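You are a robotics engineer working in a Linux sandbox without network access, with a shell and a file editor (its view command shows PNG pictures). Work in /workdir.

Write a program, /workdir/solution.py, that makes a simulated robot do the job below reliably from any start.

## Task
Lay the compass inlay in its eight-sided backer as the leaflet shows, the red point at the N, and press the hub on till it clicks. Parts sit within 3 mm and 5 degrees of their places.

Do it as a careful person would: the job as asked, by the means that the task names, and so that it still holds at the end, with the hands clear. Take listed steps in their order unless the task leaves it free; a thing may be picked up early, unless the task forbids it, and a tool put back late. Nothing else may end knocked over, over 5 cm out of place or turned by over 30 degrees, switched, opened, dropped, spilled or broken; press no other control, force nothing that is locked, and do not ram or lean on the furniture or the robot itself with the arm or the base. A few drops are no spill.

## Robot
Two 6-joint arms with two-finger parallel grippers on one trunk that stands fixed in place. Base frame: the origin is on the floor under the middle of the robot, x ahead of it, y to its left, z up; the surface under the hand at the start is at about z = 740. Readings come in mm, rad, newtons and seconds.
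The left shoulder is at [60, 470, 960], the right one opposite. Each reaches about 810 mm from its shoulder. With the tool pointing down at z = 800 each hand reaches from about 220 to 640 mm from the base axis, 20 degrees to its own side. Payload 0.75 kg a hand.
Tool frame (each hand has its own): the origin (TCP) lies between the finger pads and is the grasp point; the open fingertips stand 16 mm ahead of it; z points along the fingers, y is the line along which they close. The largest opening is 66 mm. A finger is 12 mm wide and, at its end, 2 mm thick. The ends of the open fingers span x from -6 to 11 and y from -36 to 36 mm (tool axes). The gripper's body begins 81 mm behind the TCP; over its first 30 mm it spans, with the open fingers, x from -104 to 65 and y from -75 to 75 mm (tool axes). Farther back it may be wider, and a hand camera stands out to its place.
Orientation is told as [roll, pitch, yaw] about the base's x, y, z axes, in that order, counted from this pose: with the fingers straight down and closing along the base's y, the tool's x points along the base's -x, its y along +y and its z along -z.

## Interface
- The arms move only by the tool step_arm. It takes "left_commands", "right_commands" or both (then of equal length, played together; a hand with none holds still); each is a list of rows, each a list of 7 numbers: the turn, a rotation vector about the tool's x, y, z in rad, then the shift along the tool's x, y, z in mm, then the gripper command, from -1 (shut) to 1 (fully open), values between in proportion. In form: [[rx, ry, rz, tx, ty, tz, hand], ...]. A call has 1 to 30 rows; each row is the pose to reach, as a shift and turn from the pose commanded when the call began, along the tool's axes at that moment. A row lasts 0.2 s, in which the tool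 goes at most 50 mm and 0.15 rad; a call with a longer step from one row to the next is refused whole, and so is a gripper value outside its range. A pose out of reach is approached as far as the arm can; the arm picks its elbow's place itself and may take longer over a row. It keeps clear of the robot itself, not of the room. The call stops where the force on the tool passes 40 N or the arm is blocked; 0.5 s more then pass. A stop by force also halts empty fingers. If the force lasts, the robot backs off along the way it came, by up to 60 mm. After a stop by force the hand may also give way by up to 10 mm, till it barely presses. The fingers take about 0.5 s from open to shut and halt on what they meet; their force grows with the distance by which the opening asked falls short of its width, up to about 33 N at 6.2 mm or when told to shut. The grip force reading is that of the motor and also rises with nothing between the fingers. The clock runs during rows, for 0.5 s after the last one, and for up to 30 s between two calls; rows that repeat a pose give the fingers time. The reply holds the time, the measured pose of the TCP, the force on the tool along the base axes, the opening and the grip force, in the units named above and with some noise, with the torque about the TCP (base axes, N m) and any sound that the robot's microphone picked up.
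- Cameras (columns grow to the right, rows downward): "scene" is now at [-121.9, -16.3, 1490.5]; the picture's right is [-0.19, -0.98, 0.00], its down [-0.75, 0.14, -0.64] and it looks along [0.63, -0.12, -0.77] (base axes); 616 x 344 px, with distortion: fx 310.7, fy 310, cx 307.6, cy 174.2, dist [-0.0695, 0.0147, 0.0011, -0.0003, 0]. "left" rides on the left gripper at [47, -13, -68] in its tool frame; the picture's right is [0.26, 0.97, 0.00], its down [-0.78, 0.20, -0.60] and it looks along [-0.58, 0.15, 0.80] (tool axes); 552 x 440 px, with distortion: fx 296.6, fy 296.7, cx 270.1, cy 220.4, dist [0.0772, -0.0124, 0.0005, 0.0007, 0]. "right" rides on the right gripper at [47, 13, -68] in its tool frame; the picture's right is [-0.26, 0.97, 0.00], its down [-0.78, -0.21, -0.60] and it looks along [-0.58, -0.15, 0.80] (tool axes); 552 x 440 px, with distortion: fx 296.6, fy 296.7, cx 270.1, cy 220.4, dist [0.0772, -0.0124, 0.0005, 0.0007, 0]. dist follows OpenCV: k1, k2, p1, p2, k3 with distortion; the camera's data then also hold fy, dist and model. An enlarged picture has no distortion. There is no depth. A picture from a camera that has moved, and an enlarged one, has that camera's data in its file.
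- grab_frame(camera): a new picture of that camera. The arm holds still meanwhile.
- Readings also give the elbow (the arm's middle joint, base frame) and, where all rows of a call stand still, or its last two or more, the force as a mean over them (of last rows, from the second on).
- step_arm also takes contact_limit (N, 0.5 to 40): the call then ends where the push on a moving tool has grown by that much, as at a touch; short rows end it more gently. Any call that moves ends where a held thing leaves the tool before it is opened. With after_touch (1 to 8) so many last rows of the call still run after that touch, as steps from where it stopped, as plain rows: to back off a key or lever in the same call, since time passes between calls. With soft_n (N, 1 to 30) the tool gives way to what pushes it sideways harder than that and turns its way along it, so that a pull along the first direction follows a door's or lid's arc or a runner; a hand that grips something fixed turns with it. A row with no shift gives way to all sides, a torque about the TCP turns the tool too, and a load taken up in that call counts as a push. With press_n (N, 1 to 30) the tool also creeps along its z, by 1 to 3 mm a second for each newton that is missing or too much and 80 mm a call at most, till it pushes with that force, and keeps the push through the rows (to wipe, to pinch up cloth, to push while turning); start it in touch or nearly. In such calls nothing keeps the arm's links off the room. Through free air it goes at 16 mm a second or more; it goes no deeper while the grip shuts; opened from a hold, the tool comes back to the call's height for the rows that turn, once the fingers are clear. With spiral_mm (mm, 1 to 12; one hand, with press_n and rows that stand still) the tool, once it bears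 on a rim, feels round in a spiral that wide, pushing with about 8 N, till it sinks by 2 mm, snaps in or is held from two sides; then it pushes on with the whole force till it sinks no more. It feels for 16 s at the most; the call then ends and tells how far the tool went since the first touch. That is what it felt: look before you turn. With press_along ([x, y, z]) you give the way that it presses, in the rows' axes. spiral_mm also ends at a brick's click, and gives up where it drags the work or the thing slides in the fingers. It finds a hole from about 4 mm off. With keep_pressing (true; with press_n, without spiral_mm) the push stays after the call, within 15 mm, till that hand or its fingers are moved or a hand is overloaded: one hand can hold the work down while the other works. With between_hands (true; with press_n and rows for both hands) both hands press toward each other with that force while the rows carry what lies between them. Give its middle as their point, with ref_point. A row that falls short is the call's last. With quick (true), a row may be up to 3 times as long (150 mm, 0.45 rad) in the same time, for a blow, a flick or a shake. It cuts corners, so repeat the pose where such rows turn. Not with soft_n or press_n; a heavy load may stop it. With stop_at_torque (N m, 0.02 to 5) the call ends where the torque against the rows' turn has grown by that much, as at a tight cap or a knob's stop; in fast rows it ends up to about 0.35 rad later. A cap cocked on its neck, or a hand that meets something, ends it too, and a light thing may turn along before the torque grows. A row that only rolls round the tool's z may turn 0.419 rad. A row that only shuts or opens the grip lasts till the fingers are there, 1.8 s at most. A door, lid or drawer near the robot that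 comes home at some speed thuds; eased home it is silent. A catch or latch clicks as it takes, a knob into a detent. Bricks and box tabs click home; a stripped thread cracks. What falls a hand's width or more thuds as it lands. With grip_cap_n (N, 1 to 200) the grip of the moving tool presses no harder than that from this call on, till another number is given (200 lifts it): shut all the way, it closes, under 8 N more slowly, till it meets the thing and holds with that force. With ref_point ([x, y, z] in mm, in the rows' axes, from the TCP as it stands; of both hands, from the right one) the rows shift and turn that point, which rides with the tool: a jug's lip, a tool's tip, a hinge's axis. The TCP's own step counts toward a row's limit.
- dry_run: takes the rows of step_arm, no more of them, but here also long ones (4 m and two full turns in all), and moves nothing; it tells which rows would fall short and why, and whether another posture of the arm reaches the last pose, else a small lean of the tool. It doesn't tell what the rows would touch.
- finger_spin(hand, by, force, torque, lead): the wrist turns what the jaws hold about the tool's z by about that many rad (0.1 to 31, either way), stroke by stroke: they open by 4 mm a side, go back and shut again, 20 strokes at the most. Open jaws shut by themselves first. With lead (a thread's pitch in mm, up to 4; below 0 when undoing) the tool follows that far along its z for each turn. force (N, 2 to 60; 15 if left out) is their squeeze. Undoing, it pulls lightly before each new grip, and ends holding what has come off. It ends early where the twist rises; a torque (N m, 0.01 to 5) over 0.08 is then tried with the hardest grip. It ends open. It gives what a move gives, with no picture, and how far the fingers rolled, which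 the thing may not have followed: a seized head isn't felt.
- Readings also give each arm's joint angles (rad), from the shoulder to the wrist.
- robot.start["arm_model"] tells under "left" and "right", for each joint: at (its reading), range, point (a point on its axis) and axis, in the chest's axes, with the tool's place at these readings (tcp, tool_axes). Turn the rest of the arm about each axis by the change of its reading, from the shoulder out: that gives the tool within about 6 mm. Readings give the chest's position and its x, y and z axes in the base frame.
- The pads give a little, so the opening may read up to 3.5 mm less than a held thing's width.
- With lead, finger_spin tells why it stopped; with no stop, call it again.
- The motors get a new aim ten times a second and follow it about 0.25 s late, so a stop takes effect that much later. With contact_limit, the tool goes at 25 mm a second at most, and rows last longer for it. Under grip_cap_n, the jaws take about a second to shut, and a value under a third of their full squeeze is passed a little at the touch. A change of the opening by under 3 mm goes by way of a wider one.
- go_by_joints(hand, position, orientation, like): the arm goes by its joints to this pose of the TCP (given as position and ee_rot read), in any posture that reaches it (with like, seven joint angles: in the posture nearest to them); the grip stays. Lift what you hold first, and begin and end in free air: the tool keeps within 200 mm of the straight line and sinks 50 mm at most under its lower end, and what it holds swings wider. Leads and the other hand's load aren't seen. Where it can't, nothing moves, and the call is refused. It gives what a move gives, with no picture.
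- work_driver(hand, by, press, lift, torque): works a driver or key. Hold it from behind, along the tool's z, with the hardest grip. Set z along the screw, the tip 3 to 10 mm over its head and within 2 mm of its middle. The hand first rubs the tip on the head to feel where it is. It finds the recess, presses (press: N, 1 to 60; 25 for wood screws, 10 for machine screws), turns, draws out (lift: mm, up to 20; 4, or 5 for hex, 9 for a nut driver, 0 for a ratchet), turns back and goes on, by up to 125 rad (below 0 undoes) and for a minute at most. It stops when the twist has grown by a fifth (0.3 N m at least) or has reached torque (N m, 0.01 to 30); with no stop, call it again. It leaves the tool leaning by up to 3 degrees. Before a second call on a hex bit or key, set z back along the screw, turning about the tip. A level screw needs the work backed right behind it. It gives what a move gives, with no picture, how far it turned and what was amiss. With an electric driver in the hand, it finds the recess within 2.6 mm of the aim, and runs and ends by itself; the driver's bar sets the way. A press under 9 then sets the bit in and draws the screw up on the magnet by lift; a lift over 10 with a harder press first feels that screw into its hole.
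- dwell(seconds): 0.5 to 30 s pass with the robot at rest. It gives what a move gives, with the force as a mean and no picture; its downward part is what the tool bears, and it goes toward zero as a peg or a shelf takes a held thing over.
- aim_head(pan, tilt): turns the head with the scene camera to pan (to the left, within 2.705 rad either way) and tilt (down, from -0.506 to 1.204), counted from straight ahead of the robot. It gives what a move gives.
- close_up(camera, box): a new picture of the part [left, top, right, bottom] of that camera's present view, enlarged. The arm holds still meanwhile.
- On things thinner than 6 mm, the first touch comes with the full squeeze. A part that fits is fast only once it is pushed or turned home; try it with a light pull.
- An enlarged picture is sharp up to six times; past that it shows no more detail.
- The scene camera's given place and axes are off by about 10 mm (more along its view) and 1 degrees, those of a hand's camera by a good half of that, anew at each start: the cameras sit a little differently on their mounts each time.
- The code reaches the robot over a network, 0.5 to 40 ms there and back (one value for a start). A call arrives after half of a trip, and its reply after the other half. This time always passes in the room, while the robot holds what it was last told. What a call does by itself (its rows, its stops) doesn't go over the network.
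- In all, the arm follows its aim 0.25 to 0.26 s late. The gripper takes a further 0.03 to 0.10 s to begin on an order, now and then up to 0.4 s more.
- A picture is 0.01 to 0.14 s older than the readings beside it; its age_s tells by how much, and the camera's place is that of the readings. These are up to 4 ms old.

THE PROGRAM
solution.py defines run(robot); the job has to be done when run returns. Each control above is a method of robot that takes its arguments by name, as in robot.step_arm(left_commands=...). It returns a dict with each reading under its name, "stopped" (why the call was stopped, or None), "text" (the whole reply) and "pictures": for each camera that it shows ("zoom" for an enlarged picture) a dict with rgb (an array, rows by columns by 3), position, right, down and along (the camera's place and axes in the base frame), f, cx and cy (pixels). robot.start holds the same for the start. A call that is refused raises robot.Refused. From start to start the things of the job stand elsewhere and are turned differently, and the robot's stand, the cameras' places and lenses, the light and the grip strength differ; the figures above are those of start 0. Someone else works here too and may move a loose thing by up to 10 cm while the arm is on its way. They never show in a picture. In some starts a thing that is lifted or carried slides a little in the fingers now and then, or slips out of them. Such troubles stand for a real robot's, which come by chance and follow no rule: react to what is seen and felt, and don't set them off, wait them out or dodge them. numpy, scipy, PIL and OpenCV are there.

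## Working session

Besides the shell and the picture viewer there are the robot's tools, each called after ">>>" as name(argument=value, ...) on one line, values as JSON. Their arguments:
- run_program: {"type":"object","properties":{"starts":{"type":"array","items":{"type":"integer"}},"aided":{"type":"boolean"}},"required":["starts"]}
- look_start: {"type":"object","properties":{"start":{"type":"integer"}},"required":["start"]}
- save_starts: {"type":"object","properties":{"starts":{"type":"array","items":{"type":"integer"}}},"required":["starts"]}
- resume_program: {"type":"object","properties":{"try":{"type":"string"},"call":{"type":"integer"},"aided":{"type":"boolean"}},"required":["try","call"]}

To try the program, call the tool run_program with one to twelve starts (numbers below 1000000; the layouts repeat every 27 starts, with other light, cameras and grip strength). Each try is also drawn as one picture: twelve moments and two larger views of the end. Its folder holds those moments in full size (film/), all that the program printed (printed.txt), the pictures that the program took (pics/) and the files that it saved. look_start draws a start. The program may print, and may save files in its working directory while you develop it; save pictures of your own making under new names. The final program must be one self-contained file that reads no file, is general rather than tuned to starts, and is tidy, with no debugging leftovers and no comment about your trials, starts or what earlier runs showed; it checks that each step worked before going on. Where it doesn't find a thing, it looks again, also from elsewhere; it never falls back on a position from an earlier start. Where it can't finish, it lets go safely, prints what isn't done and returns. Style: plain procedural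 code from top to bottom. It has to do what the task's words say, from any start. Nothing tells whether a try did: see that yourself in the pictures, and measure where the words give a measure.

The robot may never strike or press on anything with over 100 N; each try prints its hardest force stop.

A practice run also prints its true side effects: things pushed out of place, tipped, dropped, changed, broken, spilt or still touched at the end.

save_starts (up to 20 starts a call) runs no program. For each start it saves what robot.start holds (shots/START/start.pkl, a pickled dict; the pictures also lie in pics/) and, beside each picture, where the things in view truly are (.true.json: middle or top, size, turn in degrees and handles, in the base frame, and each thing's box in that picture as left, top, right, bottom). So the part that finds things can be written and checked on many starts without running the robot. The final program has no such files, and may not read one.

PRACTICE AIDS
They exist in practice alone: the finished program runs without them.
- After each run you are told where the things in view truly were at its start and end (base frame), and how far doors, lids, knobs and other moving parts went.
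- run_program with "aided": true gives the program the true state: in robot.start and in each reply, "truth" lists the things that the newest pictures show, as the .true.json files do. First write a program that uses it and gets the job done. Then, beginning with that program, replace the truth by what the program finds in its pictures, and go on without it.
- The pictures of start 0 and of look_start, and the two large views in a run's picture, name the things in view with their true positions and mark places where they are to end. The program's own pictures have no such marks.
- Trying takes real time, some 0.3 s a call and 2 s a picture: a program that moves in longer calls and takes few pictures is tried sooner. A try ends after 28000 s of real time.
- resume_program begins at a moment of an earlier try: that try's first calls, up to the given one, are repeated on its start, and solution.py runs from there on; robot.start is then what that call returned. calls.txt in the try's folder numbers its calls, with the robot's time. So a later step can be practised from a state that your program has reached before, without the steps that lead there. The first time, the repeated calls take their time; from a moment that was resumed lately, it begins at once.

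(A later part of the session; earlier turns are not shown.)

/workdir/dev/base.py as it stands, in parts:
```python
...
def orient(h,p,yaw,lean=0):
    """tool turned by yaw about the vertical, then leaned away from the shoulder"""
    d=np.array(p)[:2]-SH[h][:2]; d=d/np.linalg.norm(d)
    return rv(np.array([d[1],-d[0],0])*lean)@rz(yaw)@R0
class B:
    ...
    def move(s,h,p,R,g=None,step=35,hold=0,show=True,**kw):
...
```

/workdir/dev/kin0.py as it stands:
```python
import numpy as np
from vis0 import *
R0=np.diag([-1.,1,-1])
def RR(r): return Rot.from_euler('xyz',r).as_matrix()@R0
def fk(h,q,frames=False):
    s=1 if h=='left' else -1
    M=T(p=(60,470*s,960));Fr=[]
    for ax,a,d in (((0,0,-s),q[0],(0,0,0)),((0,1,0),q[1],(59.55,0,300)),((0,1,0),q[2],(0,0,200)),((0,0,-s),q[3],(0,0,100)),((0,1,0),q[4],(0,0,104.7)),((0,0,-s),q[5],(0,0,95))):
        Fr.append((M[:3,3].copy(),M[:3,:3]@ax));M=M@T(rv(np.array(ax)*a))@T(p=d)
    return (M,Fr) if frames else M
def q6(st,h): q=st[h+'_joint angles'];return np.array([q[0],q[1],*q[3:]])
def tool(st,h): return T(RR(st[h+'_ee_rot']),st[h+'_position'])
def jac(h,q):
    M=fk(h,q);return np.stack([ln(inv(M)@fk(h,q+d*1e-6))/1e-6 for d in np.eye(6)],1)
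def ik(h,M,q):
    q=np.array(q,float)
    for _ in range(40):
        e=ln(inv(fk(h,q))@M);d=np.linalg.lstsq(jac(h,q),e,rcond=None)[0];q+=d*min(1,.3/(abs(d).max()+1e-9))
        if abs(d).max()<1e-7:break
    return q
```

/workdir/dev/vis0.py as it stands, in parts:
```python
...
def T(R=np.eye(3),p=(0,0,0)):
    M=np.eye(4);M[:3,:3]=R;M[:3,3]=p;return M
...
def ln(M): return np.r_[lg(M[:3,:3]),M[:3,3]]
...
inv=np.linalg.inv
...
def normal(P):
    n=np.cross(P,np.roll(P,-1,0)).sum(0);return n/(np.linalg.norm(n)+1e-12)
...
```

View /workdir/pics/a.png

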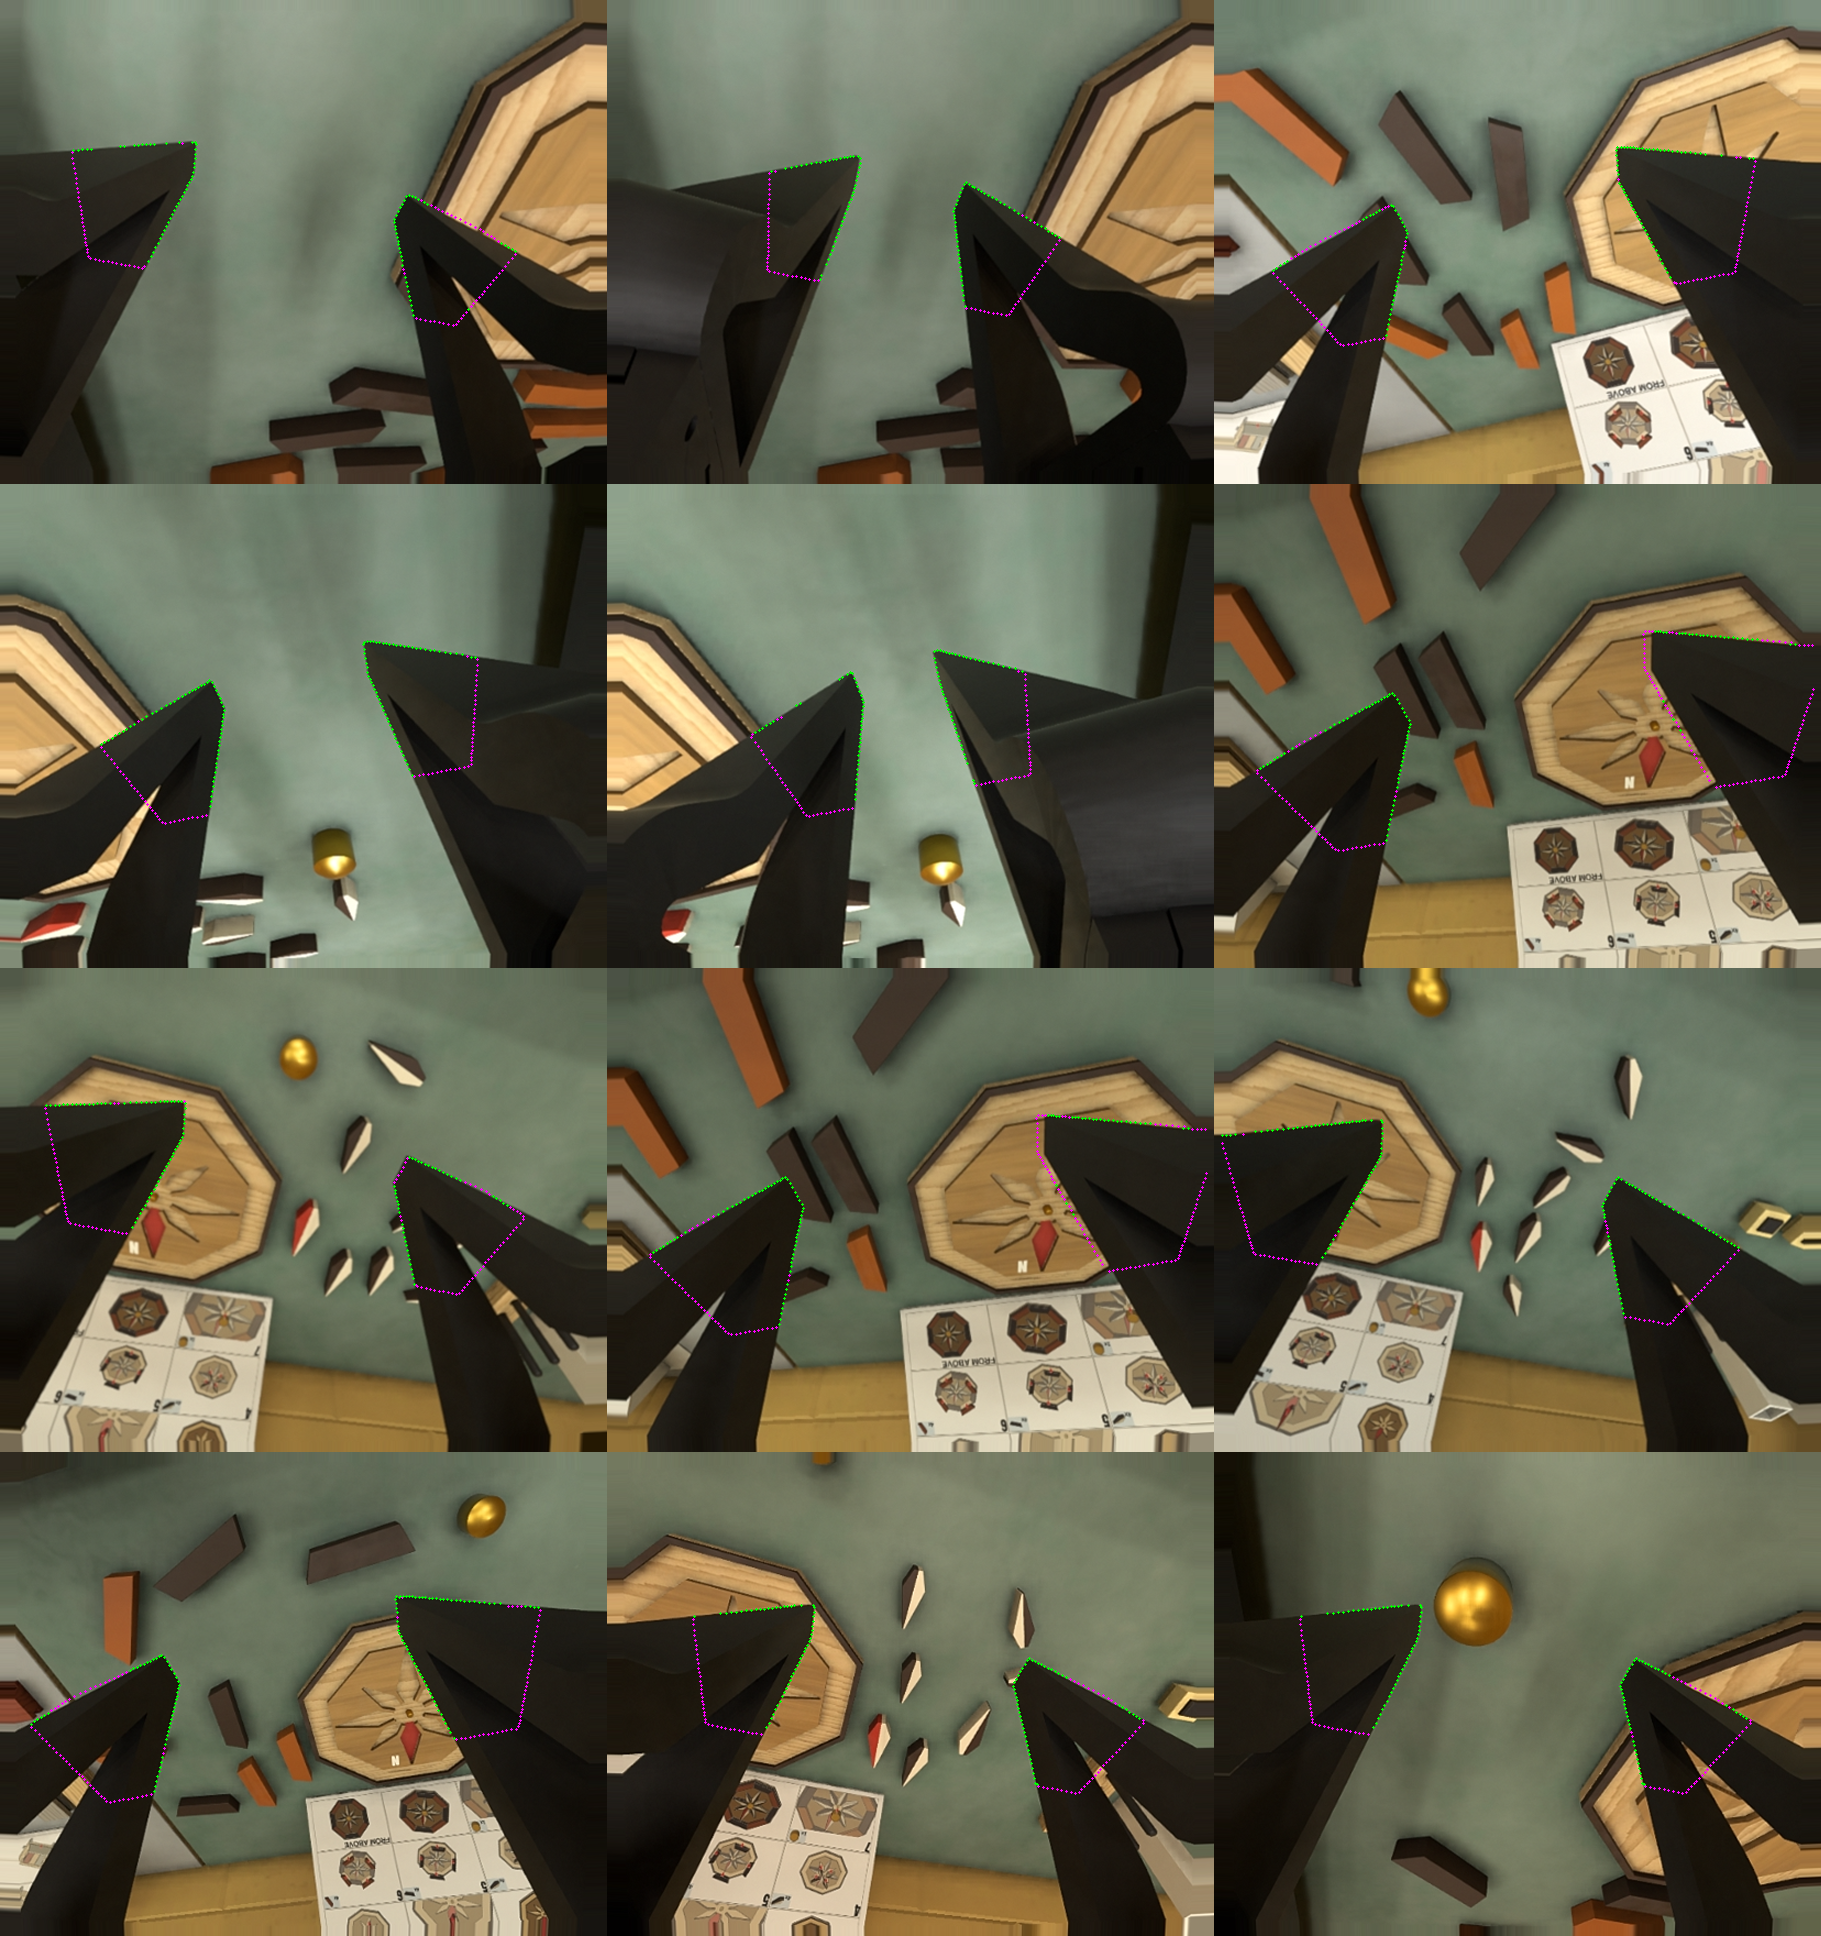

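```bash
cd /workdir; cat > solution.py <<'EOF'
import sys; sys.path.insert(0,'/workdir/dev')
from base import B,orient
from kin0 import *
import pickle
np.set_printoptions(suppress=True,precision=1,linewidth=200)
def run(robot):
    b=B(robot);h='left';rng=np.random.default_rng(0);rec=[]
    b.move('right',[330,-420,1050],R0,show=False)
    C=T(orient(h,[400,90],-0.3,0),[400,90,860])
    b.last=robot.go_by_joints(hand=h,position=list(C[:3,3]),orientation=[0,0,-0.3])
    q0=ik(h,C,q6(b.last,h));qc=q0.copy()
    def play(Q,tag):
        nonlocal qc
        C=inv(fk(h,qc));b.last=robot.step_arm(left_commands=[[*ln(C@fk(h,q)),1] for q in Q]);qc=Q[-1].copy()
        qm=ik(h,tool(b.last,h),qc);rec.append((tag,np.array(Q),qm,b.last['t'],q6(b.last,h)));return qm
    f=np.array([3,17,8,4,4,3])*1e-3
    for trial in range(8):
        # same target, reached in different ways
        for mode in ('ramp2','ramp8','dither','dither2','small'):
            d=rng.choice([-1,1],6)*rng.uniform(.03,.05,6);d[1]=-abs(d[1])-.03;d[2]=abs(d[2])*np.sign(rng.normal())
            qt=q0+rng.normal(size=6)*.003
            play([qt+d*.5,qt+d],'away')
            if mode=='ramp2': Q=[qt+d*.5,qt]
            if mode=='ramp8': Q=[qt+d*k for k in (.7,.45,.3,.2,.12,.06,.02,0)]
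            if mode=='dither': Q=[qt+d*.5,qt]+[qt+f*a*(-1)**i for i,a in enumerate(np.linspace(3,.3,10))]+[qt]
            if mode=='dither2': Q=[qt+d*.5,qt]+[qt+f*a*(-1)**(i//2) for i,a in enumerate(np.linspace(2.2,.3,12))]+[qt]
            if mode=='small': Q=[qt+d*.5,qt+d*.2,qt,qt,qt,qt]
            qm=play(Q,mode);print(mode,np.sign(d),(qm-qt)*1000)
    for k in range(30):
        d=rng.normal(size=6)*.003;qa=qm;e=qm-qc;qm=play([qc+d],'tiny');print('tiny',e*1000,d*1000,(qm-qa)*1000)
    pickle.dump(rec,open('log.pkl','wb'))
EOF
```

```text
(no output)
```

>>> run_program(starts=[0])

```text
start 0: the program crashed; ended at 9 s after 8 calls; force stops 0; side effects: none; picture: runs/009_start0/film.png
truly, at the start (base frame, mm): north point middle [675.0, 211.0, 751.0], turned -83.0 degrees; long point middle [564.0, 268.0, 751.0], turned -93.0 degrees; long point middle [745.0, 279.0, 751.0], turned -95.0 degrees; long point middle [560.0, 447.0, 751.0], turned -107.0 degrees; short point middle [456.0, 222.0, 751.0], turned -113.0 degrees; short point middle [507.0, 319.0, 751.0], turned 92.0 degrees; short point middle [350.0, 299.0, 751.0], turned -4.0 degrees; short point middle [456.0, 415.0, 751.0], turned -94.0 degrees; brown border piece middle [455.0, -208.0, 751.0], turned 167.0 degrees; orange border piece middle [715.0, -280.0, 751.0], turned -2.0 degrees; brown border piece middle [492.0, -368.0, 751.0], turned -1.0 degrees; orange border piece middle [639.0, -431.0, 751.0], turned 31.0 degrees; brown border piece middle [405.0, -283.0, 751.0], turned 11.0 degrees; orange border piece middle [654.0, -202.0, 751.0], turned -8.0 degrees; brown border piece middle [657.0, -342.0, 751.0], turned 3.0 degrees; orange border piece middle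 [336.0, -387.0, 751.0], turned -161.0 degrees
truly, at the end (base frame, mm): north point middle [675.0, 211.0, 751.0], turned -83.0 degrees; long point middle [564.0, 268.0, 751.0], turned -93.0 degrees; long point middle [745.0, 279.0, 751.0], turned -95.0 degrees; long point middle [560.0, 447.0, 751.0], turned -107.0 degrees; short point middle [456.0, 222.0, 751.0], turned -113.0 degrees; short point middle [507.0, 319.0, 751.0], turned 92.0 degrees; short point middle [350.0, 299.0, 751.0], turned -4.0 degrees; short point middle [456.0, 415.0, 751.0], turned -94.0 degrees; brown border piece middle [455.0, -208.0, 751.0], turned 167.0 degrees; orange border piece middle [715.0, -280.0, 751.0], turned -2.0 degrees; brown border piece middle [492.0, -368.0, 751.0], turned -1.0 degrees; orange border piece middle [639.0, -431.0, 751.0], turned 31.0 degrees; brown border piece middle [405.0, -283.0, 751.0], turned 11.0 degrees; orange border piece middle [654.0, -202.0, 751.0], turned -8.0 degrees; brown border piece middle [657.0, -342.0, 751.0], turned 3.0 degrees; orange border piece middle [336.0, -387.0, 751.0], turned -161.0 degrees
ramp2 [ 1. -1. -1. -1. -1. -1.] [ 0.9  8.3 -3.3 -5.   0.6 -0.9]
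ramp8 [-1. -1.  1.  1. -1. -1.] [-3.9  2.2 15.9  5.  -6.  -5.5]
Traceback (most recent call last):
  File "solution.py", line 28, in run
    qm=play(Q,mode);print(mode,np.sign(d),(qm-qt)*1000)
  File "solution.py", line 14, in play
    C=inv(fk(h,qc));b.last=robot.step_arm(left_commands=[[*ln(C@fk(h,q)),1] for q in Q]);qc=Q[-1].copy()
                           ~~~~~~~~~~~~~~^^^^^^^^^^^^^^^^^^^^^^^^^^^^^^^^^^^^^^^^^^^^^^^
Refused: row 4 steps farther than a row can; nothing moved
```

```bash
cd /workdir; grep -v tiny runs/009_start0/printed.txt | sort -s -k1,1
```

```text
                           ~~~~~~~~~~~~~~^^^^^^^^^^^^^^^^^^^^^^^^^^^^^^^^^^^^^^^^^^^^^^^
           ~~~~~~~~~~~~^^
    C=inv(fk(h,qc));b.last=robot.step_arm(left_commands=[[*ln(C@fk(h,q)),1] for q in Q]);qc=Q[-1].copy()
    qm=play(Q,mode);print(mode,np.sign(d),(qm-qt)*1000)
  File "<frozen runpy>", line 203, in _run_module_as_main
  File "<frozen runpy>", line 88, in _run_code
  File "solution.py", line 28, in run
  File "solution.py", line 14, in play
Refused: row 4 steps farther than a row can; nothing moved
Traceback (most recent call last):
ramp2 [ 1. -1. -1. -1. -1. -1.] [ 0.9  8.3 -3.3 -5.   0.6 -0.9]
ramp8 [-1. -1.  1.  1. -1. -1.] [-3.9  2.2 15.9  5.  -6.  -5.5]
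```

```bash
cd /workdir && ls -la . dev runs shots | head -120 && cat dev/base.py dev/kin0.py
```

```text
.:
total 32
drwxr-xr-x  7 agent agent 4096 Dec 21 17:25 .
drwxr-xr-x 22 root  root  4096 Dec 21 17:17 ..
drwxr-xr-x  3 agent agent 4096 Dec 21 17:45 dev
drwxr-xr-x  2 agent agent 4096 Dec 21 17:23 pics
drwxr-xr-x 12 agent agent 4096 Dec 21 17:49 runs
drwxr-xr-x 22 agent agent 4096 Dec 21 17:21 shots
-rw-r--r--  1 agent agent 1751 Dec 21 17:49 solution.py
drwxr-xr-x  3 agent agent 4096 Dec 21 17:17 start0

dev:
total 76
drwxr-xr-x 3 agent agent 4096 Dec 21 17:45 .
drwxr-xr-x 7 agent agent 4096 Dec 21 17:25 ..
drwxr-xr-x 2 agent agent 4096 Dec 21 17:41 __pycache__
-rw-r--r-- 1 agent agent  851 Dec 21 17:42 an7.py
-rw-r--r-- 1 agent agent 3171 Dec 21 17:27 base.py
-rw-r--r-- 1 agent agent  614 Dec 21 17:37 cal1.py
-rw-r--r-- 1 agent agent 4575 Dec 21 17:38 cal2.pkl
-rw-r--r-- 1 agent agent 2094 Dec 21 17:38 cal2.py
-rw-r--r-- 1 agent agent 4692 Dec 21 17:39 cal3.pkl
-rw-r--r-- 1 agent agent 2811 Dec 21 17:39 cal3.py
-rw-r--r-- 1 agent agent 1108 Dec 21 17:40 cal4.py
-rw-r--r-- 1 agent agent 3105 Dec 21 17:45 cal5.py
-rw-r--r-- 1 agent agent  954 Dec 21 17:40 kin0.py
-rw-r--r-- 1 agent agent  732 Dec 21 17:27 mont.py
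-rw-r--r-- 1 agent agent 8985 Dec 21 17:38 vis0.py

runs:
total 48
drwxr-xr-x 12 agent agent 4096 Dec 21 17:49 .
drwxr-xr-x  7 agent agent 4096 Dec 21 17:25 ..
drwxr-xr-x  3 agent agent 4096 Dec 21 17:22 002_start1
drwxr-xr-x  4 agent agent 4096 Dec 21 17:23 003_start0
drwxr-xr-x  4 agent agent 4096 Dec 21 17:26 004_start0
drwxr-xr-x  4 agent agent 4096 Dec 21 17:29 005_start0
drwxr-xr-x  4 agent agent 4096 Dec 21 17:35 006_start0
drwxr-xr-x  4 agent agent 4096 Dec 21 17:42 007_start0
drwxr-xr-x  4 agent agent 4096 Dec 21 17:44 008_start0
drwxr-xr-x  4 agent agent 4096 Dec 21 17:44 008_start3
drwxr-xr-x  4 agent agent 4096 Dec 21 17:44 008_start4
drwxr-xr-x  4 agent agent 4096 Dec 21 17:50 009_start0

shots:
total 88
drwxr-xr-x 22 agent agent 4096 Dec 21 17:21 .
drwxr-xr-x  7 agent agent 4096 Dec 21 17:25 ..
drwxr-xr-x  3 agent agent 4096 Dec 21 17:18 0
drwxr-xr-x  3 agent agent 4096 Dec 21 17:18 1
drwxr-xr-x  3 agent agent 4096 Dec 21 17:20 10
drwxr-xr-x  3 agent agent 4096 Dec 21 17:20 11
drwxr-xr-x  3 agent agent 4096 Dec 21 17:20 12
drwxr-xr-x  3 agent agent 4096 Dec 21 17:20 13
drwxr-xr-x  3 agent agent 4096 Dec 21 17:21 14
drwxr-xr-x  3 agent agent 4096 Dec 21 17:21 15
drwxr-xr-x  3 agent agent 4096 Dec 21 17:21 16
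drwxr-xr-x  3 agent agent 4096 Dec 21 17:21 17
drwxr-xr-x  3 agent agent 4096 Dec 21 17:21 18
drwxr-xr-x  3 agent agent 4096 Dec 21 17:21 19
drwxr-xr-x  3 agent agent 4096 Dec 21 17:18 2
drwxr-xr-x  3 agent agent 4096 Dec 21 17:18 3
drwxr-xr-x  3 agent agent 4096 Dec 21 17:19 4
drwxr-xr-x  3 agent agent 4096 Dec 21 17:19 5
drwxr-xr-x  3 agent agent 4096 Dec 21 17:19 6
drwxr-xr-x  3 agent agent 4096 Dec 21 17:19 7
drwxr-xr-x  3 agent agent 4096 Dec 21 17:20 8
drwxr-xr-x  3 agent agent 4096 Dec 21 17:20 9
import numpy as np, pickle, cv2, os, json
from scipy.spatial.transform import Rotation as Rot
R0=np.diag([-1.,1,-1])
def RR(r): return Rot.from_euler('xyz',r).as_matrix()@R0
def rv(v): return Rot.from_rotvec(v).as_matrix()
def lg(R): return Rot.from_matrix(R).as_rotvec()
def rz(a): return rv([0,0,a])
SH={'left':np.array([60,470,960.]),'right':np.array([60,-470,960.])}
def orient(h,p,yaw,lean=0):
    """tool turned by yaw about the vertical, then leaned away from the shoulder"""
    d=np.array(p)[:2]-SH[h][:2]; d=d/np.linalg.norm(d)
    return rv(np.array([d[1],-d[0],0])*lean)@rz(yaw)@R0
class B:
    def __init__(s,robot):
        s.r=robot; s.last=robot.start; s.grip={'left':1,'right':1}; s.log=[]
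    def pose(s,h): return np.array(s.last[h+'_position']),RR(s.last[h+'_ee_rot'])
    def rows(s,h,p,R,g,step=35,hold=0):
        p0,Rc=s.pose(h)
        d=Rc.T@(np.array(p,float)-p0); w=lg(Rc.T@R)
        n=int(max(1,np.ceil(np.linalg.norm(d)/step),np.ceil(np.linalg.norm(w)/0.13)))
        return [[*(w*k/n),*(d*k/n),g] for k in list(range(1,n+1))+[n]*hold]
    def move(s,h,p,R,g=None,step=35,hold=0,show=True,**kw):
        if g is not None: s.grip[h]=g
        rows=s.rows(h,p,R,s.grip[h],step,hold)
        while len(rows)>30:
            s.last=s.r.step_arm(**{h+'_commands':rows[:25]},**kw)
            rows=s.rows(h,p,R,s.grip[h],step,hold)
        s.last=s.r.step_arm(**{h+'_commands':rows},**kw)
        if show: s.show(h,p,R)
        return s.last
    def show(s,h,p=None,R=None):
        L=s.last;q,Q=s.pose(h)
        print(h,'t',L['t'],'pos',q,'err',None if p is None else np.round(q-p,1),None if R is None else np.round(np.degrees(lg(Q@R.T)),1),'F',L[h+'_wrist_force'],'w',L[h+'_width'],L[h+'_grip_force'],'q',L[h+'_joint angles'],L['stopped'],[l for l in L['text'].split('\n') if ': [' not in l and not l.startswith(('t:','left_','right_'))])
    def pic(s,cam,box=None):
        r=s.r.grab_frame(camera=cam) if box is None else s.r.close_up(camera=cam,box=[int(b) for b in box])
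        p=r['pictures'][cam if box is None else 'zoom']
        s.log.append(dict(cam=cam,pic=p,state={k:v for k,v in s.last.items() if k!='pictures'},truth=r.get('truth')))
        return p
    def save(s): pickle.dump(s.log,open('log.pkl','wb'))
def px(p,X):
    d=np.array(X)-p['position']
    return p['cx']+p['f']*d@p['right']/(d@p['along']),p['cy']+p['f']*d@p['down']/(d@p['along'])
def load(path):
    d=json.load(open(path+'.json')); d={k:(np.array(v) if isinstance(v,list) else v) for k,v in d.items()}
    d['rgb']=cv2.imread(path+'.png')[:,:,::-1].copy(); return d
def proj(p,X):
    d=np.asarray(X,float)-p['position']
    z=d@p['along'];x=d@p['right']/z;y=d@p['down']/z
    if 'dist' in p:
        k1,k2,p1,p2,k3=p['dist'];r2=x*x+y*y;g=1+k1*r2+k2*r2*r2+k3*r2**3
        x,y=x*g+2*p1*x*y+p2*(r2+2*x*x),y*g+p1*(r2+2*y*y)+2*p2*x*y
    return np.stack([p['cx']+p['f']*x,p['cy']+p.get('fy',p['f'])*y],-1)
def rect(p,c,half,res,z):
    g=np.arange(-half,half,res)
    X=np.stack([c[0]-g[:,None]+0*g[None],c[1]-g[None]+0*g[:,None],z+0*g[:,None]*g[None]],-1)
    uv=proj(p,X).astype(np.float32)
    return cv2.remap(p['rgb'],uv[...,0],uv[...,1],cv2.INTER_CUBIC)
import numpy as np
from vis0 import *
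R0=np.diag([-1.,1,-1])
def RR(r): return Rot.from_euler('xyz',r).as_matrix()@R0
def fk(h,q,frames=False):
    s=1 if h=='left' else -1
    M=T(p=(60,470*s,960));Fr=[]
    for ax,a,d in (((0,0,-s),q[0],(0,0,0)),((0,1,0),q[1],(59.55,0,300)),((0,1,0),q[2],(0,0,200)),((0,0,-s),q[3],(0,0,100)),((0,1,0),q[4],(0,0,104.7)),((0,0,-s),q[5],(0,0,95))):
        Fr.append((M[:3,3].copy(),M[:3,:3]@ax));M=M@T(rv(np.array(ax)*a))@T(p=d)
    return (M,Fr) if frames else M
def q6(st,h): q=st[h+'_joint angles'];return np.array([q[0],q[1],*q[3:]])
def tool(st,h): return T(RR(st[h+'_ee_rot']),st[h+'_position'])
def jac(h,q):
    M=fk(h,q);return np.stack([ln(inv(M)@fk(h,q+d*1e-6))/1e-6 for d in np.eye(6)],1)
def ik(h,M,q):
    q=np.array(q,float)
    for _ in range(40):
        e=ln(inv(fk(h,q))@M);d=np.linalg.lstsq(jac(h,q),e,rcond=None)[0];q+=d*min(1,.3/(abs(d).max()+1e-9))
        if abs(d).max()<1e-7:break
    return q
```

```bash
cd /workdir && cat dev/vis0.py && cat solution.py && cat dev/mont.py
```

```text
"""calibration-time vision: parametrised geometry"""
import numpy as np, cv2
from scipy.spatial.transform import Rotation as Rot
from scipy.ndimage import map_coordinates
def rv(v): return Rot.from_rotvec(v).as_matrix()
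def lg(R): return Rot.from_matrix(R).as_rotvec()
def T(R=np.eye(3),p=(0,0,0)):
    M=np.eye(4);M[:3,:3]=R;M[:3,3]=p;return M
def ex(d): return T(rv(d[:3]),d[3:])
def ln(M): return np.r_[lg(M[:3,:3]),M[:3,3]]
def flat(x,y,z,a): return T(rv([0,0,a]),(x,y,z))
inv=np.linalg.inv
def ap(M,P): return np.asarray(P)@M[:3,:3].T+M[:3,3]
COL=dict(table=(115,135,115),floor=(220,180,125),plate=(190,145,80),wall=(75,50,20),rim=(80,62,55),rimwall=(35,24,18),base=(110,85,50),redfloor=(195,70,60),
 white=(238,218,185),whitewall=(140,125,98),dark=(80,58,50),darkwall=(35,24,18),red=(200,62,42),redwall=(105,28,18),orange=(185,100,45),orangewall=(100,50,20),brass=(205,150,45),brasswall=(80,65,20),pin=(130,85,15),finger=(28,28,24))
def view(p):
    im=p['rgb'];K=np.array([[p['f'],0,p['cx']],[0,p.get('fy',p['f']),p['cy']],[0,0,1.]])
    if 'dist' in p and np.any(p['dist']):
        m=cv2.initUndistortRectifyMap(K,np.array(p['dist'],float),None,K,im.shape[1::-1],cv2.CV_32FC1)
        im=cv2.remap(im,*m,cv2.INTER_CUBIC,borderMode=cv2.BORDER_REPLICATE)
    R=np.stack([p['right'],p['down'],p['along']],1);u,_,vt=np.linalg.svd(R)
    return dict(rgb=im,img=cv2.GaussianBlur(im.astype(np.float32),(0,0),0.6),K=K,cam=T(u@vt,p['position']))
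def pj(K,P):
    z=np.maximum(P[...,2:],1e-3)
    return P[...,:2]/z*[K[0,0],K[1,1]]+K[:2,2]
def lift(xy,z): 
    xy=np.asarray(xy,float);return np.c_[xy,np.broadcast_to(z,len(xy))]
def walls(xy,z0,z1,col):
    a,b=lift(xy,z0),lift(xy,z1);n=len(xy)
    return [([np.array([a[i],a[(i+1)%n],b[(i+1)%n],b[i]])],col) for i in range(n)]
def ngon(ap_,n=8):
    a=(np.arange(n)+.5)*2*np.pi/n;return np.c_[np.cos(a),np.sin(a)]*ap_/np.cos(np.pi/n)
def rot2(xy,a): return np.asarray(xy,float)@rv([0,0,a])[:2,:2].T
def backer(g):
    star=[]
    for k in range(8):
        s='lp' if k%2==0 else 'sp'
        half=[(g[s+'r0'],g[s+'w0']),(g[s+'r1'],g[s+'w1']),(g[s+'r2'],g[s+'w2'])]
        star+=list(rot2([(r,-w) for r,w in half]+half[::-1],k*np.pi/4))
    star=np.array(star);hf,hp,hr=g['hf'],g['hp'],g['hr']
    F=walls(ngon(g['ab']),0,hf,'base')+[([lift(ngon(g['ab']),hf)],'floor'),([lift(star[:6],hf)],'redfloor')]
    F+=walls(star[::-1],hf,hp,'wall')+walls(ngon(g['ap']),hf,hp,'wall')+walls(ngon(g['ari'])[::-1],hf,hr,'rimwall')+walls(ngon(g['aro']),hf,hr,'rimwall')
    F+=[([lift(ngon(g['ap']),hp),lift(star[::-1],hp)],'plate'),([lift(ngon(g['aro']),hr),lift(ngon(g['ari'])[::-1],hr)],'rim')]
    F+=walls(ngon(g['pr'],16),hf,g['ph'],'pin')+[([lift(ngon(g['pr'],16),g['ph'])],'pin')]
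    return F
def point(g,s,other='dark'):
    L=g[s+'L']/2
    F=[];tops=[]
    for sg,col in ((1,'white'),(-1,other)):
        xy=np.array([(-L,0),(L,0),(L,g[s+'wt']),(g[s+'xs'],g[s+'ws']),(-L,g[s+'wh'])])*[1,sg]
        if sg<0: xy=xy[::-1]
        z=g['H']-g[s+'k']*abs(xy[:,1])
        W=walls(xy,0,z,col+'wall')
        F+=[w for w in W if abs(w[0][0][:,1]).max()>1e-6];tops.append(([lift(xy,z)],col))
    return F+tops
def border(g,col):
    w=g['bW']/2;xy=[(-g['bl']/2,-w),(g['bl']/2,-w),(g['bL']/2,w),(-g['bL']/2,w)]
    return walls(xy,0,g['bH'],col+'wall')+[([lift(xy,g['bH'])],col)]
def hub(g):
    xy=ngon(g['hubr'],24);b=lift(xy,g['hubh'])
    return walls(xy,0,g['hubh'],'brasswall')+[([np.array([b[i],b[(i+1)%24],[0,0,g['hubt']]])],'brass') for i in range(24)]
G0=dict(lpr0=22.5,lpw0=7,lpr1=47.5,lpw1=17,lpr2=115.5,lpw2=2,spr0=22.5,spw0=6,spr1=42.5,spw1=13.7,spr2=91,spw2=2,hf=10,hp=15,hr=16,ab=159,ap=119,ari=152,aro=160,pr=5,ph=20,
 lL=92,lwt=1.2,lxs=-20,lws=16.5,lwh=6,lk=.25,sL=68,swt=1.2,sxs=-13,sws=13,swh=5,sk=.25,H=22,bW=32,bL=123,bl=96.5,bH=22,hubr=20,hubh=28,hubt=32)
def model(name,g):
    return dict(backer=lambda:backer(g),north=lambda:point(g,'l','red'),long=lambda:point(g,'l'),short=lambda:point(g,'s'),brown=lambda:border(g,'dark'),orange=lambda:border(g,'orange'),hub=lambda:hub(g))[name]()
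def normal(P):
    n=np.cross(P,np.roll(P,-1,0)).sum(0);return n/(np.linalg.norm(n)+1e-12)
def render(v,objs):
    """objs: list of (faces, T_cam_obj); returns label picture, colour table, per object first label"""
    lab=np.zeros(v['rgb'].shape[:2],np.int32);cols=['table'];first={}
    order=sorted(range(len(objs)),key=lambda i:-1e9 if len(objs[i][0])>60 else -np.linalg.norm(objs[i][1][:3,3]))
    for i in order:
        F,M=objs[i];first[i]=len(cols);eye=inv(M)[:3,3]
        for loops,col in F:
            if normal(loops[0])@(eye-loops[0][0])>0:
                Q=[ap(M,l) for l in loops]
                if min(q[:,2].min() for q in Q)>3:
                    cv2.fillPoly(lab,[np.round(np.clip(pj(v['K'],q),-1e5,1e5)*16).astype(np.int32) for q in Q],len(cols),shift=4)
            cols.append(col)
    return lab,cols,first
def edges(F):
    A=[];B=[];I=[]
    for i,(loops,col) in enumerate(F):
        for l in loops: A+=list(l);B+=list(np.roll(l,-1,0));I+=[i]*len(l)
    return np.array(A),np.array(B),np.array(I)
def samples(v,F,M,lab,cols,first,mask=None,gap=4):
    A,B,I=edges(F);a,b=pj(v['K'],ap(M,A)),pj(v['K'],ap(M,B))
    L=np.linalg.norm(b-a,axis=1);n=np.where((L<3000)&(ap(M,A)[:,2]>3)&(ap(M,B)[:,2]>3),np.floor(L/gap+np.arange(len(L))*.618%1),0).astype(int)
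    e=np.repeat(np.arange(len(A)),n);t=(np.arange(n.sum())-np.repeat(np.cumsum(n)-n,n)+.5)/n[e]
    u=pj(v['K'],ap(M,A[e]+t[:,None]*(B-A)[e]));d=(b-a)[e]/L[e,None];nn=np.c_[-d[:,1],d[:,0]]
    H,W=lab.shape;ok=(u[:,0]>6)&(u[:,0]<W-7)&(u[:,1]>6)&(u[:,1]<H-7)
    e,t,u,nn=e[ok],t[ok],u[ok],nn[ok]
    def at(im,s): q=np.round(u+s*nn).astype(int);return im[q[:,1],q[:,0]]
    C=np.array([COL[c] for c in cols],float)
    li,lo=at(lab,-1.6),at(lab,1.6)
    ok=(li==first+I[e])&(lo!=li)&np.all(C[at(lab,-3)]==C[li],1)&np.all(C[at(lab,3)]==C[lo],1)
    dc=C[lo]-C[li];ok&=np.linalg.norm(dc,axis=1)>25
    if mask is not None: ok&=~at(mask,0)
    return e[ok],t[ok],u[ok],nn[ok],dc[ok]
def measure(v,u,nn,dc,R):
    s=np.arange(-R-1,R+1.01,.5);q=(u[:,None]+s[None,:,None]*nn[:,None]).astype(np.float32)
    pr=cv2.remap(v['img'],q[...,0],q[...,1],cv2.INTER_CUBIC,borderMode=cv2.BORDER_REPLICATE)
    g=np.einsum('nsc,nc->ns',pr[:,2:]-pr[:,:-2],dc/np.linalg.norm(dc,axis=1)[:,None]);s=s[1:-1]
    k=np.argmax(g[:,1:-1]*np.exp(-.5*(s[1:-1]/R)**2),1)+1;i=np.arange(len(u))
    for _ in range(2): k=np.clip(k+(g[i,k+1]>g[i,k])-1*(g[i,k-1]>g[i,k]),1,len(s)-2)
    a,b,c=g[i,k-1],g[i,k],g[i,k+1]
    off=s[k]+.25*(a-c)/np.minimum(a-2*b+c,-1e-6)
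    return off,(b>=a)&(b>=c)&(b>np.maximum(4,.08*np.linalg.norm(dc,axis=1))),b
def darkmask(v):
    m=(v['img'].max(2)<62).astype(np.uint8);m=cv2.morphologyEx(m,cv2.MORPH_OPEN,np.ones((9,9),np.uint8))
    n,l,st,_=cv2.connectedComponentsWithStats(m);keep=[i for i in range(1,n) if st[i,4]>6000]
    return cv2.dilate(np.isin(l,keep).astype(np.uint8),np.ones((21,21),np.uint8))>0
def fit(v,F,M,mask=None,radii=(12,8,5,3,2),sig=(.05,.05,.1,10,10,10),others=()):
    M0=M.copy();A,B,I=edges(F)
    for R in radii:
        lab,cols,first=render(v,[(F,M)]+list(others));e,t,u,nn,dc=samples(v,F,M,lab,cols,first[0],mask)
        if len(e)<6: return M,0,0
        off,ok,_=measure(v,u,nn,dc,R);P=(A[e]+t[:,None]*(B-A)[e]);q=u+off[:,None]*nn
        for it in range(6):
            f=lambda M:((pj(v['K'],ap(M,P))-q)*nn).sum(1)
            r=f(M);J=np.stack([(f(M@ex(d*1e-4))-r)/1e-4 for d in np.eye(6)],1)
            w=ok/(1+(r/(R*(.5 if it<2 else .2)))**2)**2
            Wp=4/np.array(sig)**2
            M=M@ex(np.linalg.solve(J.T@(w[:,None]*J)+np.diag(Wp),-J.T@(w*r)-Wp*ln(inv(M0)@M)))
    return M,np.mean(ok&(abs(r)<1)),len(r)
def coarse(v,F,M,mask=None,R=60,angs=(-.06,-.03,0,.03,.06)):
    best=(-1,M);sm=cv2.GaussianBlur(v['img'],(0,0),1.5);gx=cv2.Sobel(sm,-1,1,0)/8;gy=cv2.Sobel(sm,-1,0,1)/8
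    for a in angs:
        Ma=M@ex([0,0,a,0,0,0]);lab,cols,first=render(v,[(F,Ma)]);e,t,u,nn,dc=samples(v,F,Ma,lab,cols,first[0],None,6)
        s=np.arange(-R,R+1,2.);sh=np.stack(np.meshgrid(s,s),-1).reshape(-1,2);q=(u[:,None]+sh[None]).astype(np.float32)
        d=dc/np.linalg.norm(dc,axis=1)[:,None]
        g=np.einsum('nsc,nc->ns',cv2.remap(gx,q[...,0],q[...,1],0),d*nn[:,:1])+np.einsum('nsc,nc->ns',cv2.remap(gy,q[...,0],q[...,1],0),d*nn[:,1:])
        sc=np.clip(g/(.1*np.linalg.norm(dc,axis=1))[:,None],-.5,1).mean(0);k=sc.argmax()
        if sc[k]>best[0]: best=(sc[k],ex([-sh[k,1]/v['K'][0,0]*.9,sh[k,0]/v['K'][0,0]*.9,0,0,0,0])@Ma)
    return best[1]
def draw(v,objs,mask=None,s=2):
    im=cv2.resize(v['rgb'][:,:,::-1],None,fx=s,fy=s,interpolation=cv2.INTER_CUBIC);lab,cols,first=render(v,objs)
    for i,(F,M) in enumerate(objs):
        e,t,u,nn,dc=samples(v,F,M,lab,cols,first[i],mask)
        if len(e)==0: continue
        off,ok,_=measure(v,u,nn,dc,2)
        for x,o in zip((u+.5)*s-.5,ok&(abs(off)<1)): cv2.circle(im,tuple(np.round(x).astype(int)),1,(0,255,0) if o else (255,0,255),-1)
    return im
import sys; sys.path.insert(0,'/workdir/dev')
from base import B,orient
from kin0 import *
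import pickle
np.set_printoptions(suppress=True,precision=1,linewidth=200)
def run(robot):
    b=B(robot);h='left';rng=np.random.default_rng(0);rec=[]
    b.move('right',[330,-420,1050],R0,show=False)
    C=T(orient(h,[400,90],-0.3,0),[400,90,860])
    b.last=robot.go_by_joints(hand=h,position=list(C[:3,3]),orientation=[0,0,-0.3])
    q0=ik(h,C,q6(b.last,h));qc=q0.copy()
    def play(Q,tag):
        nonlocal qc
        C=inv(fk(h,qc));b.last=robot.step_arm(left_commands=[[*ln(C@fk(h,q)),1] for q in Q]);qc=Q[-1].copy()
        qm=ik(h,tool(b.last,h),qc);rec.append((tag,np.array(Q),qm,b.last['t'],q6(b.last,h)));return qm
    f=np.array([3,17,8,4,4,3])*1e-3
    for trial in range(8):
        # same target, reached in different ways
        for mode in ('ramp2','ramp8','dither','dither2','small'):
            d=rng.choice([-1,1],6)*rng.uniform(.03,.05,6);d[1]=-abs(d[1])-.03;d[2]=abs(d[2])*np.sign(rng.normal())
            qt=q0+rng.normal(size=6)*.003
            play([qt+d*.5,qt+d],'away')
            if mode=='ramp2': Q=[qt+d*.5,qt]
            if mode=='ramp8': Q=[qt+d*k for k in (.7,.45,.3,.2,.12,.06,.02,0)]
            if mode=='dither': Q=[qt+d*.5,qt]+[qt+f*a*(-1)**i for i,a in enumerate(np.linspace(3,.3,10))]+[qt]
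            if mode=='dither2': Q=[qt+d*.5,qt]+[qt+f*a*(-1)**(i//2) for i,a in enumerate(np.linspace(2.2,.3,12))]+[qt]
            if mode=='small': Q=[qt+d*.5,qt+d*.2,qt,qt,qt,qt]
            qm=play(Q,mode);print(mode,np.sign(d),(qm-qt)*1000)
    for k in range(30):
        d=rng.normal(size=6)*.003;qa=qm;e=qm-qc;qm=play([qc+d],'tiny');print('tiny',e*1000,d*1000,(qm-qa)*1000)
    pickle.dump(rec,open('log.pkl','wb'))
import sys,cv2,numpy as np,glob
def mont(ims,cols,out,scale=1,labels=None):
    H=max(i.shape[0] for i in ims);W=max(i.shape[1] for i in ims)
    rows=-(-len(ims)//cols)
    M=np.zeros((rows*H,cols*W,3),np.uint8)
    for k,i in enumerate(ims):
        y,x=k//cols*H,k%cols*W
        M[y:y+i.shape[0],x:x+i.shape[1]]=i
        if labels: cv2.putText(M,str(labels[k]),(x+3,y+14),0,0.5,(0,255,255),1)
    if scale!=1: M=cv2.resize(M,None,fx=scale,fy=scale,interpolation=cv2.INTER_CUBIC if scale>1 else cv2.INTER_AREA)
    cv2.imwrite(out,M)
if __name__=='__main__':
    cols=int(sys.argv[1]);scale=float(sys.argv[2]);fs=sys.argv[3:]
    mont([cv2.imread(f) for f in fs],cols,'/workdir/pics/a.png',scale,[f.split('/')[-1] for f in fs])
```

>>> look_start(start=0)

```text
t: 0.0
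left_position: [367.2, 198.6, 1006.2]
left_ee_rot: [0.011, 0.009, -0.002]
left_wrist_force: [-0.3, -0.7, 0.2]
left_ft_torque: [0.0, 0.01, 0.0]
left_width: 66.0
left_grip_force: 0.1
left_joint angles: [0.724, 0.19, 0.0, 1.506, -0.002, 1.459, 0.723]
left_elbow: [144.9, 394.2, 1244.0]
right_position: [368.2, -196.0, 1008.0]
right_ee_rot: [-0.012, 0.011, 0.003]
right_wrist_force: [-0.6, -0.1, -0.2]
right_ft_torque: [0.0, -0.01, -0.05]
right_width: 65.7
right_grip_force: 0.1
right_joint angles: [0.728, 0.199, 0.0, 1.487, -0.002, 1.471, 0.723]
right_elbow: [147.5, -393.6, 1238.9]
chest position: [-0.3, -0.0, 959.8]
chest axes: [[1.0, 0.0, 0.0], [0.0, 1.0, 0.0], [0.0, 0.0, 1.0]]
head pan, tilt: [-0.188, 0.874]
pictures: runs/010_start0/pics/000_scene.png, runs/010_start0/pics/000_right.png, runs/010_start0/pics/000_left.png
```

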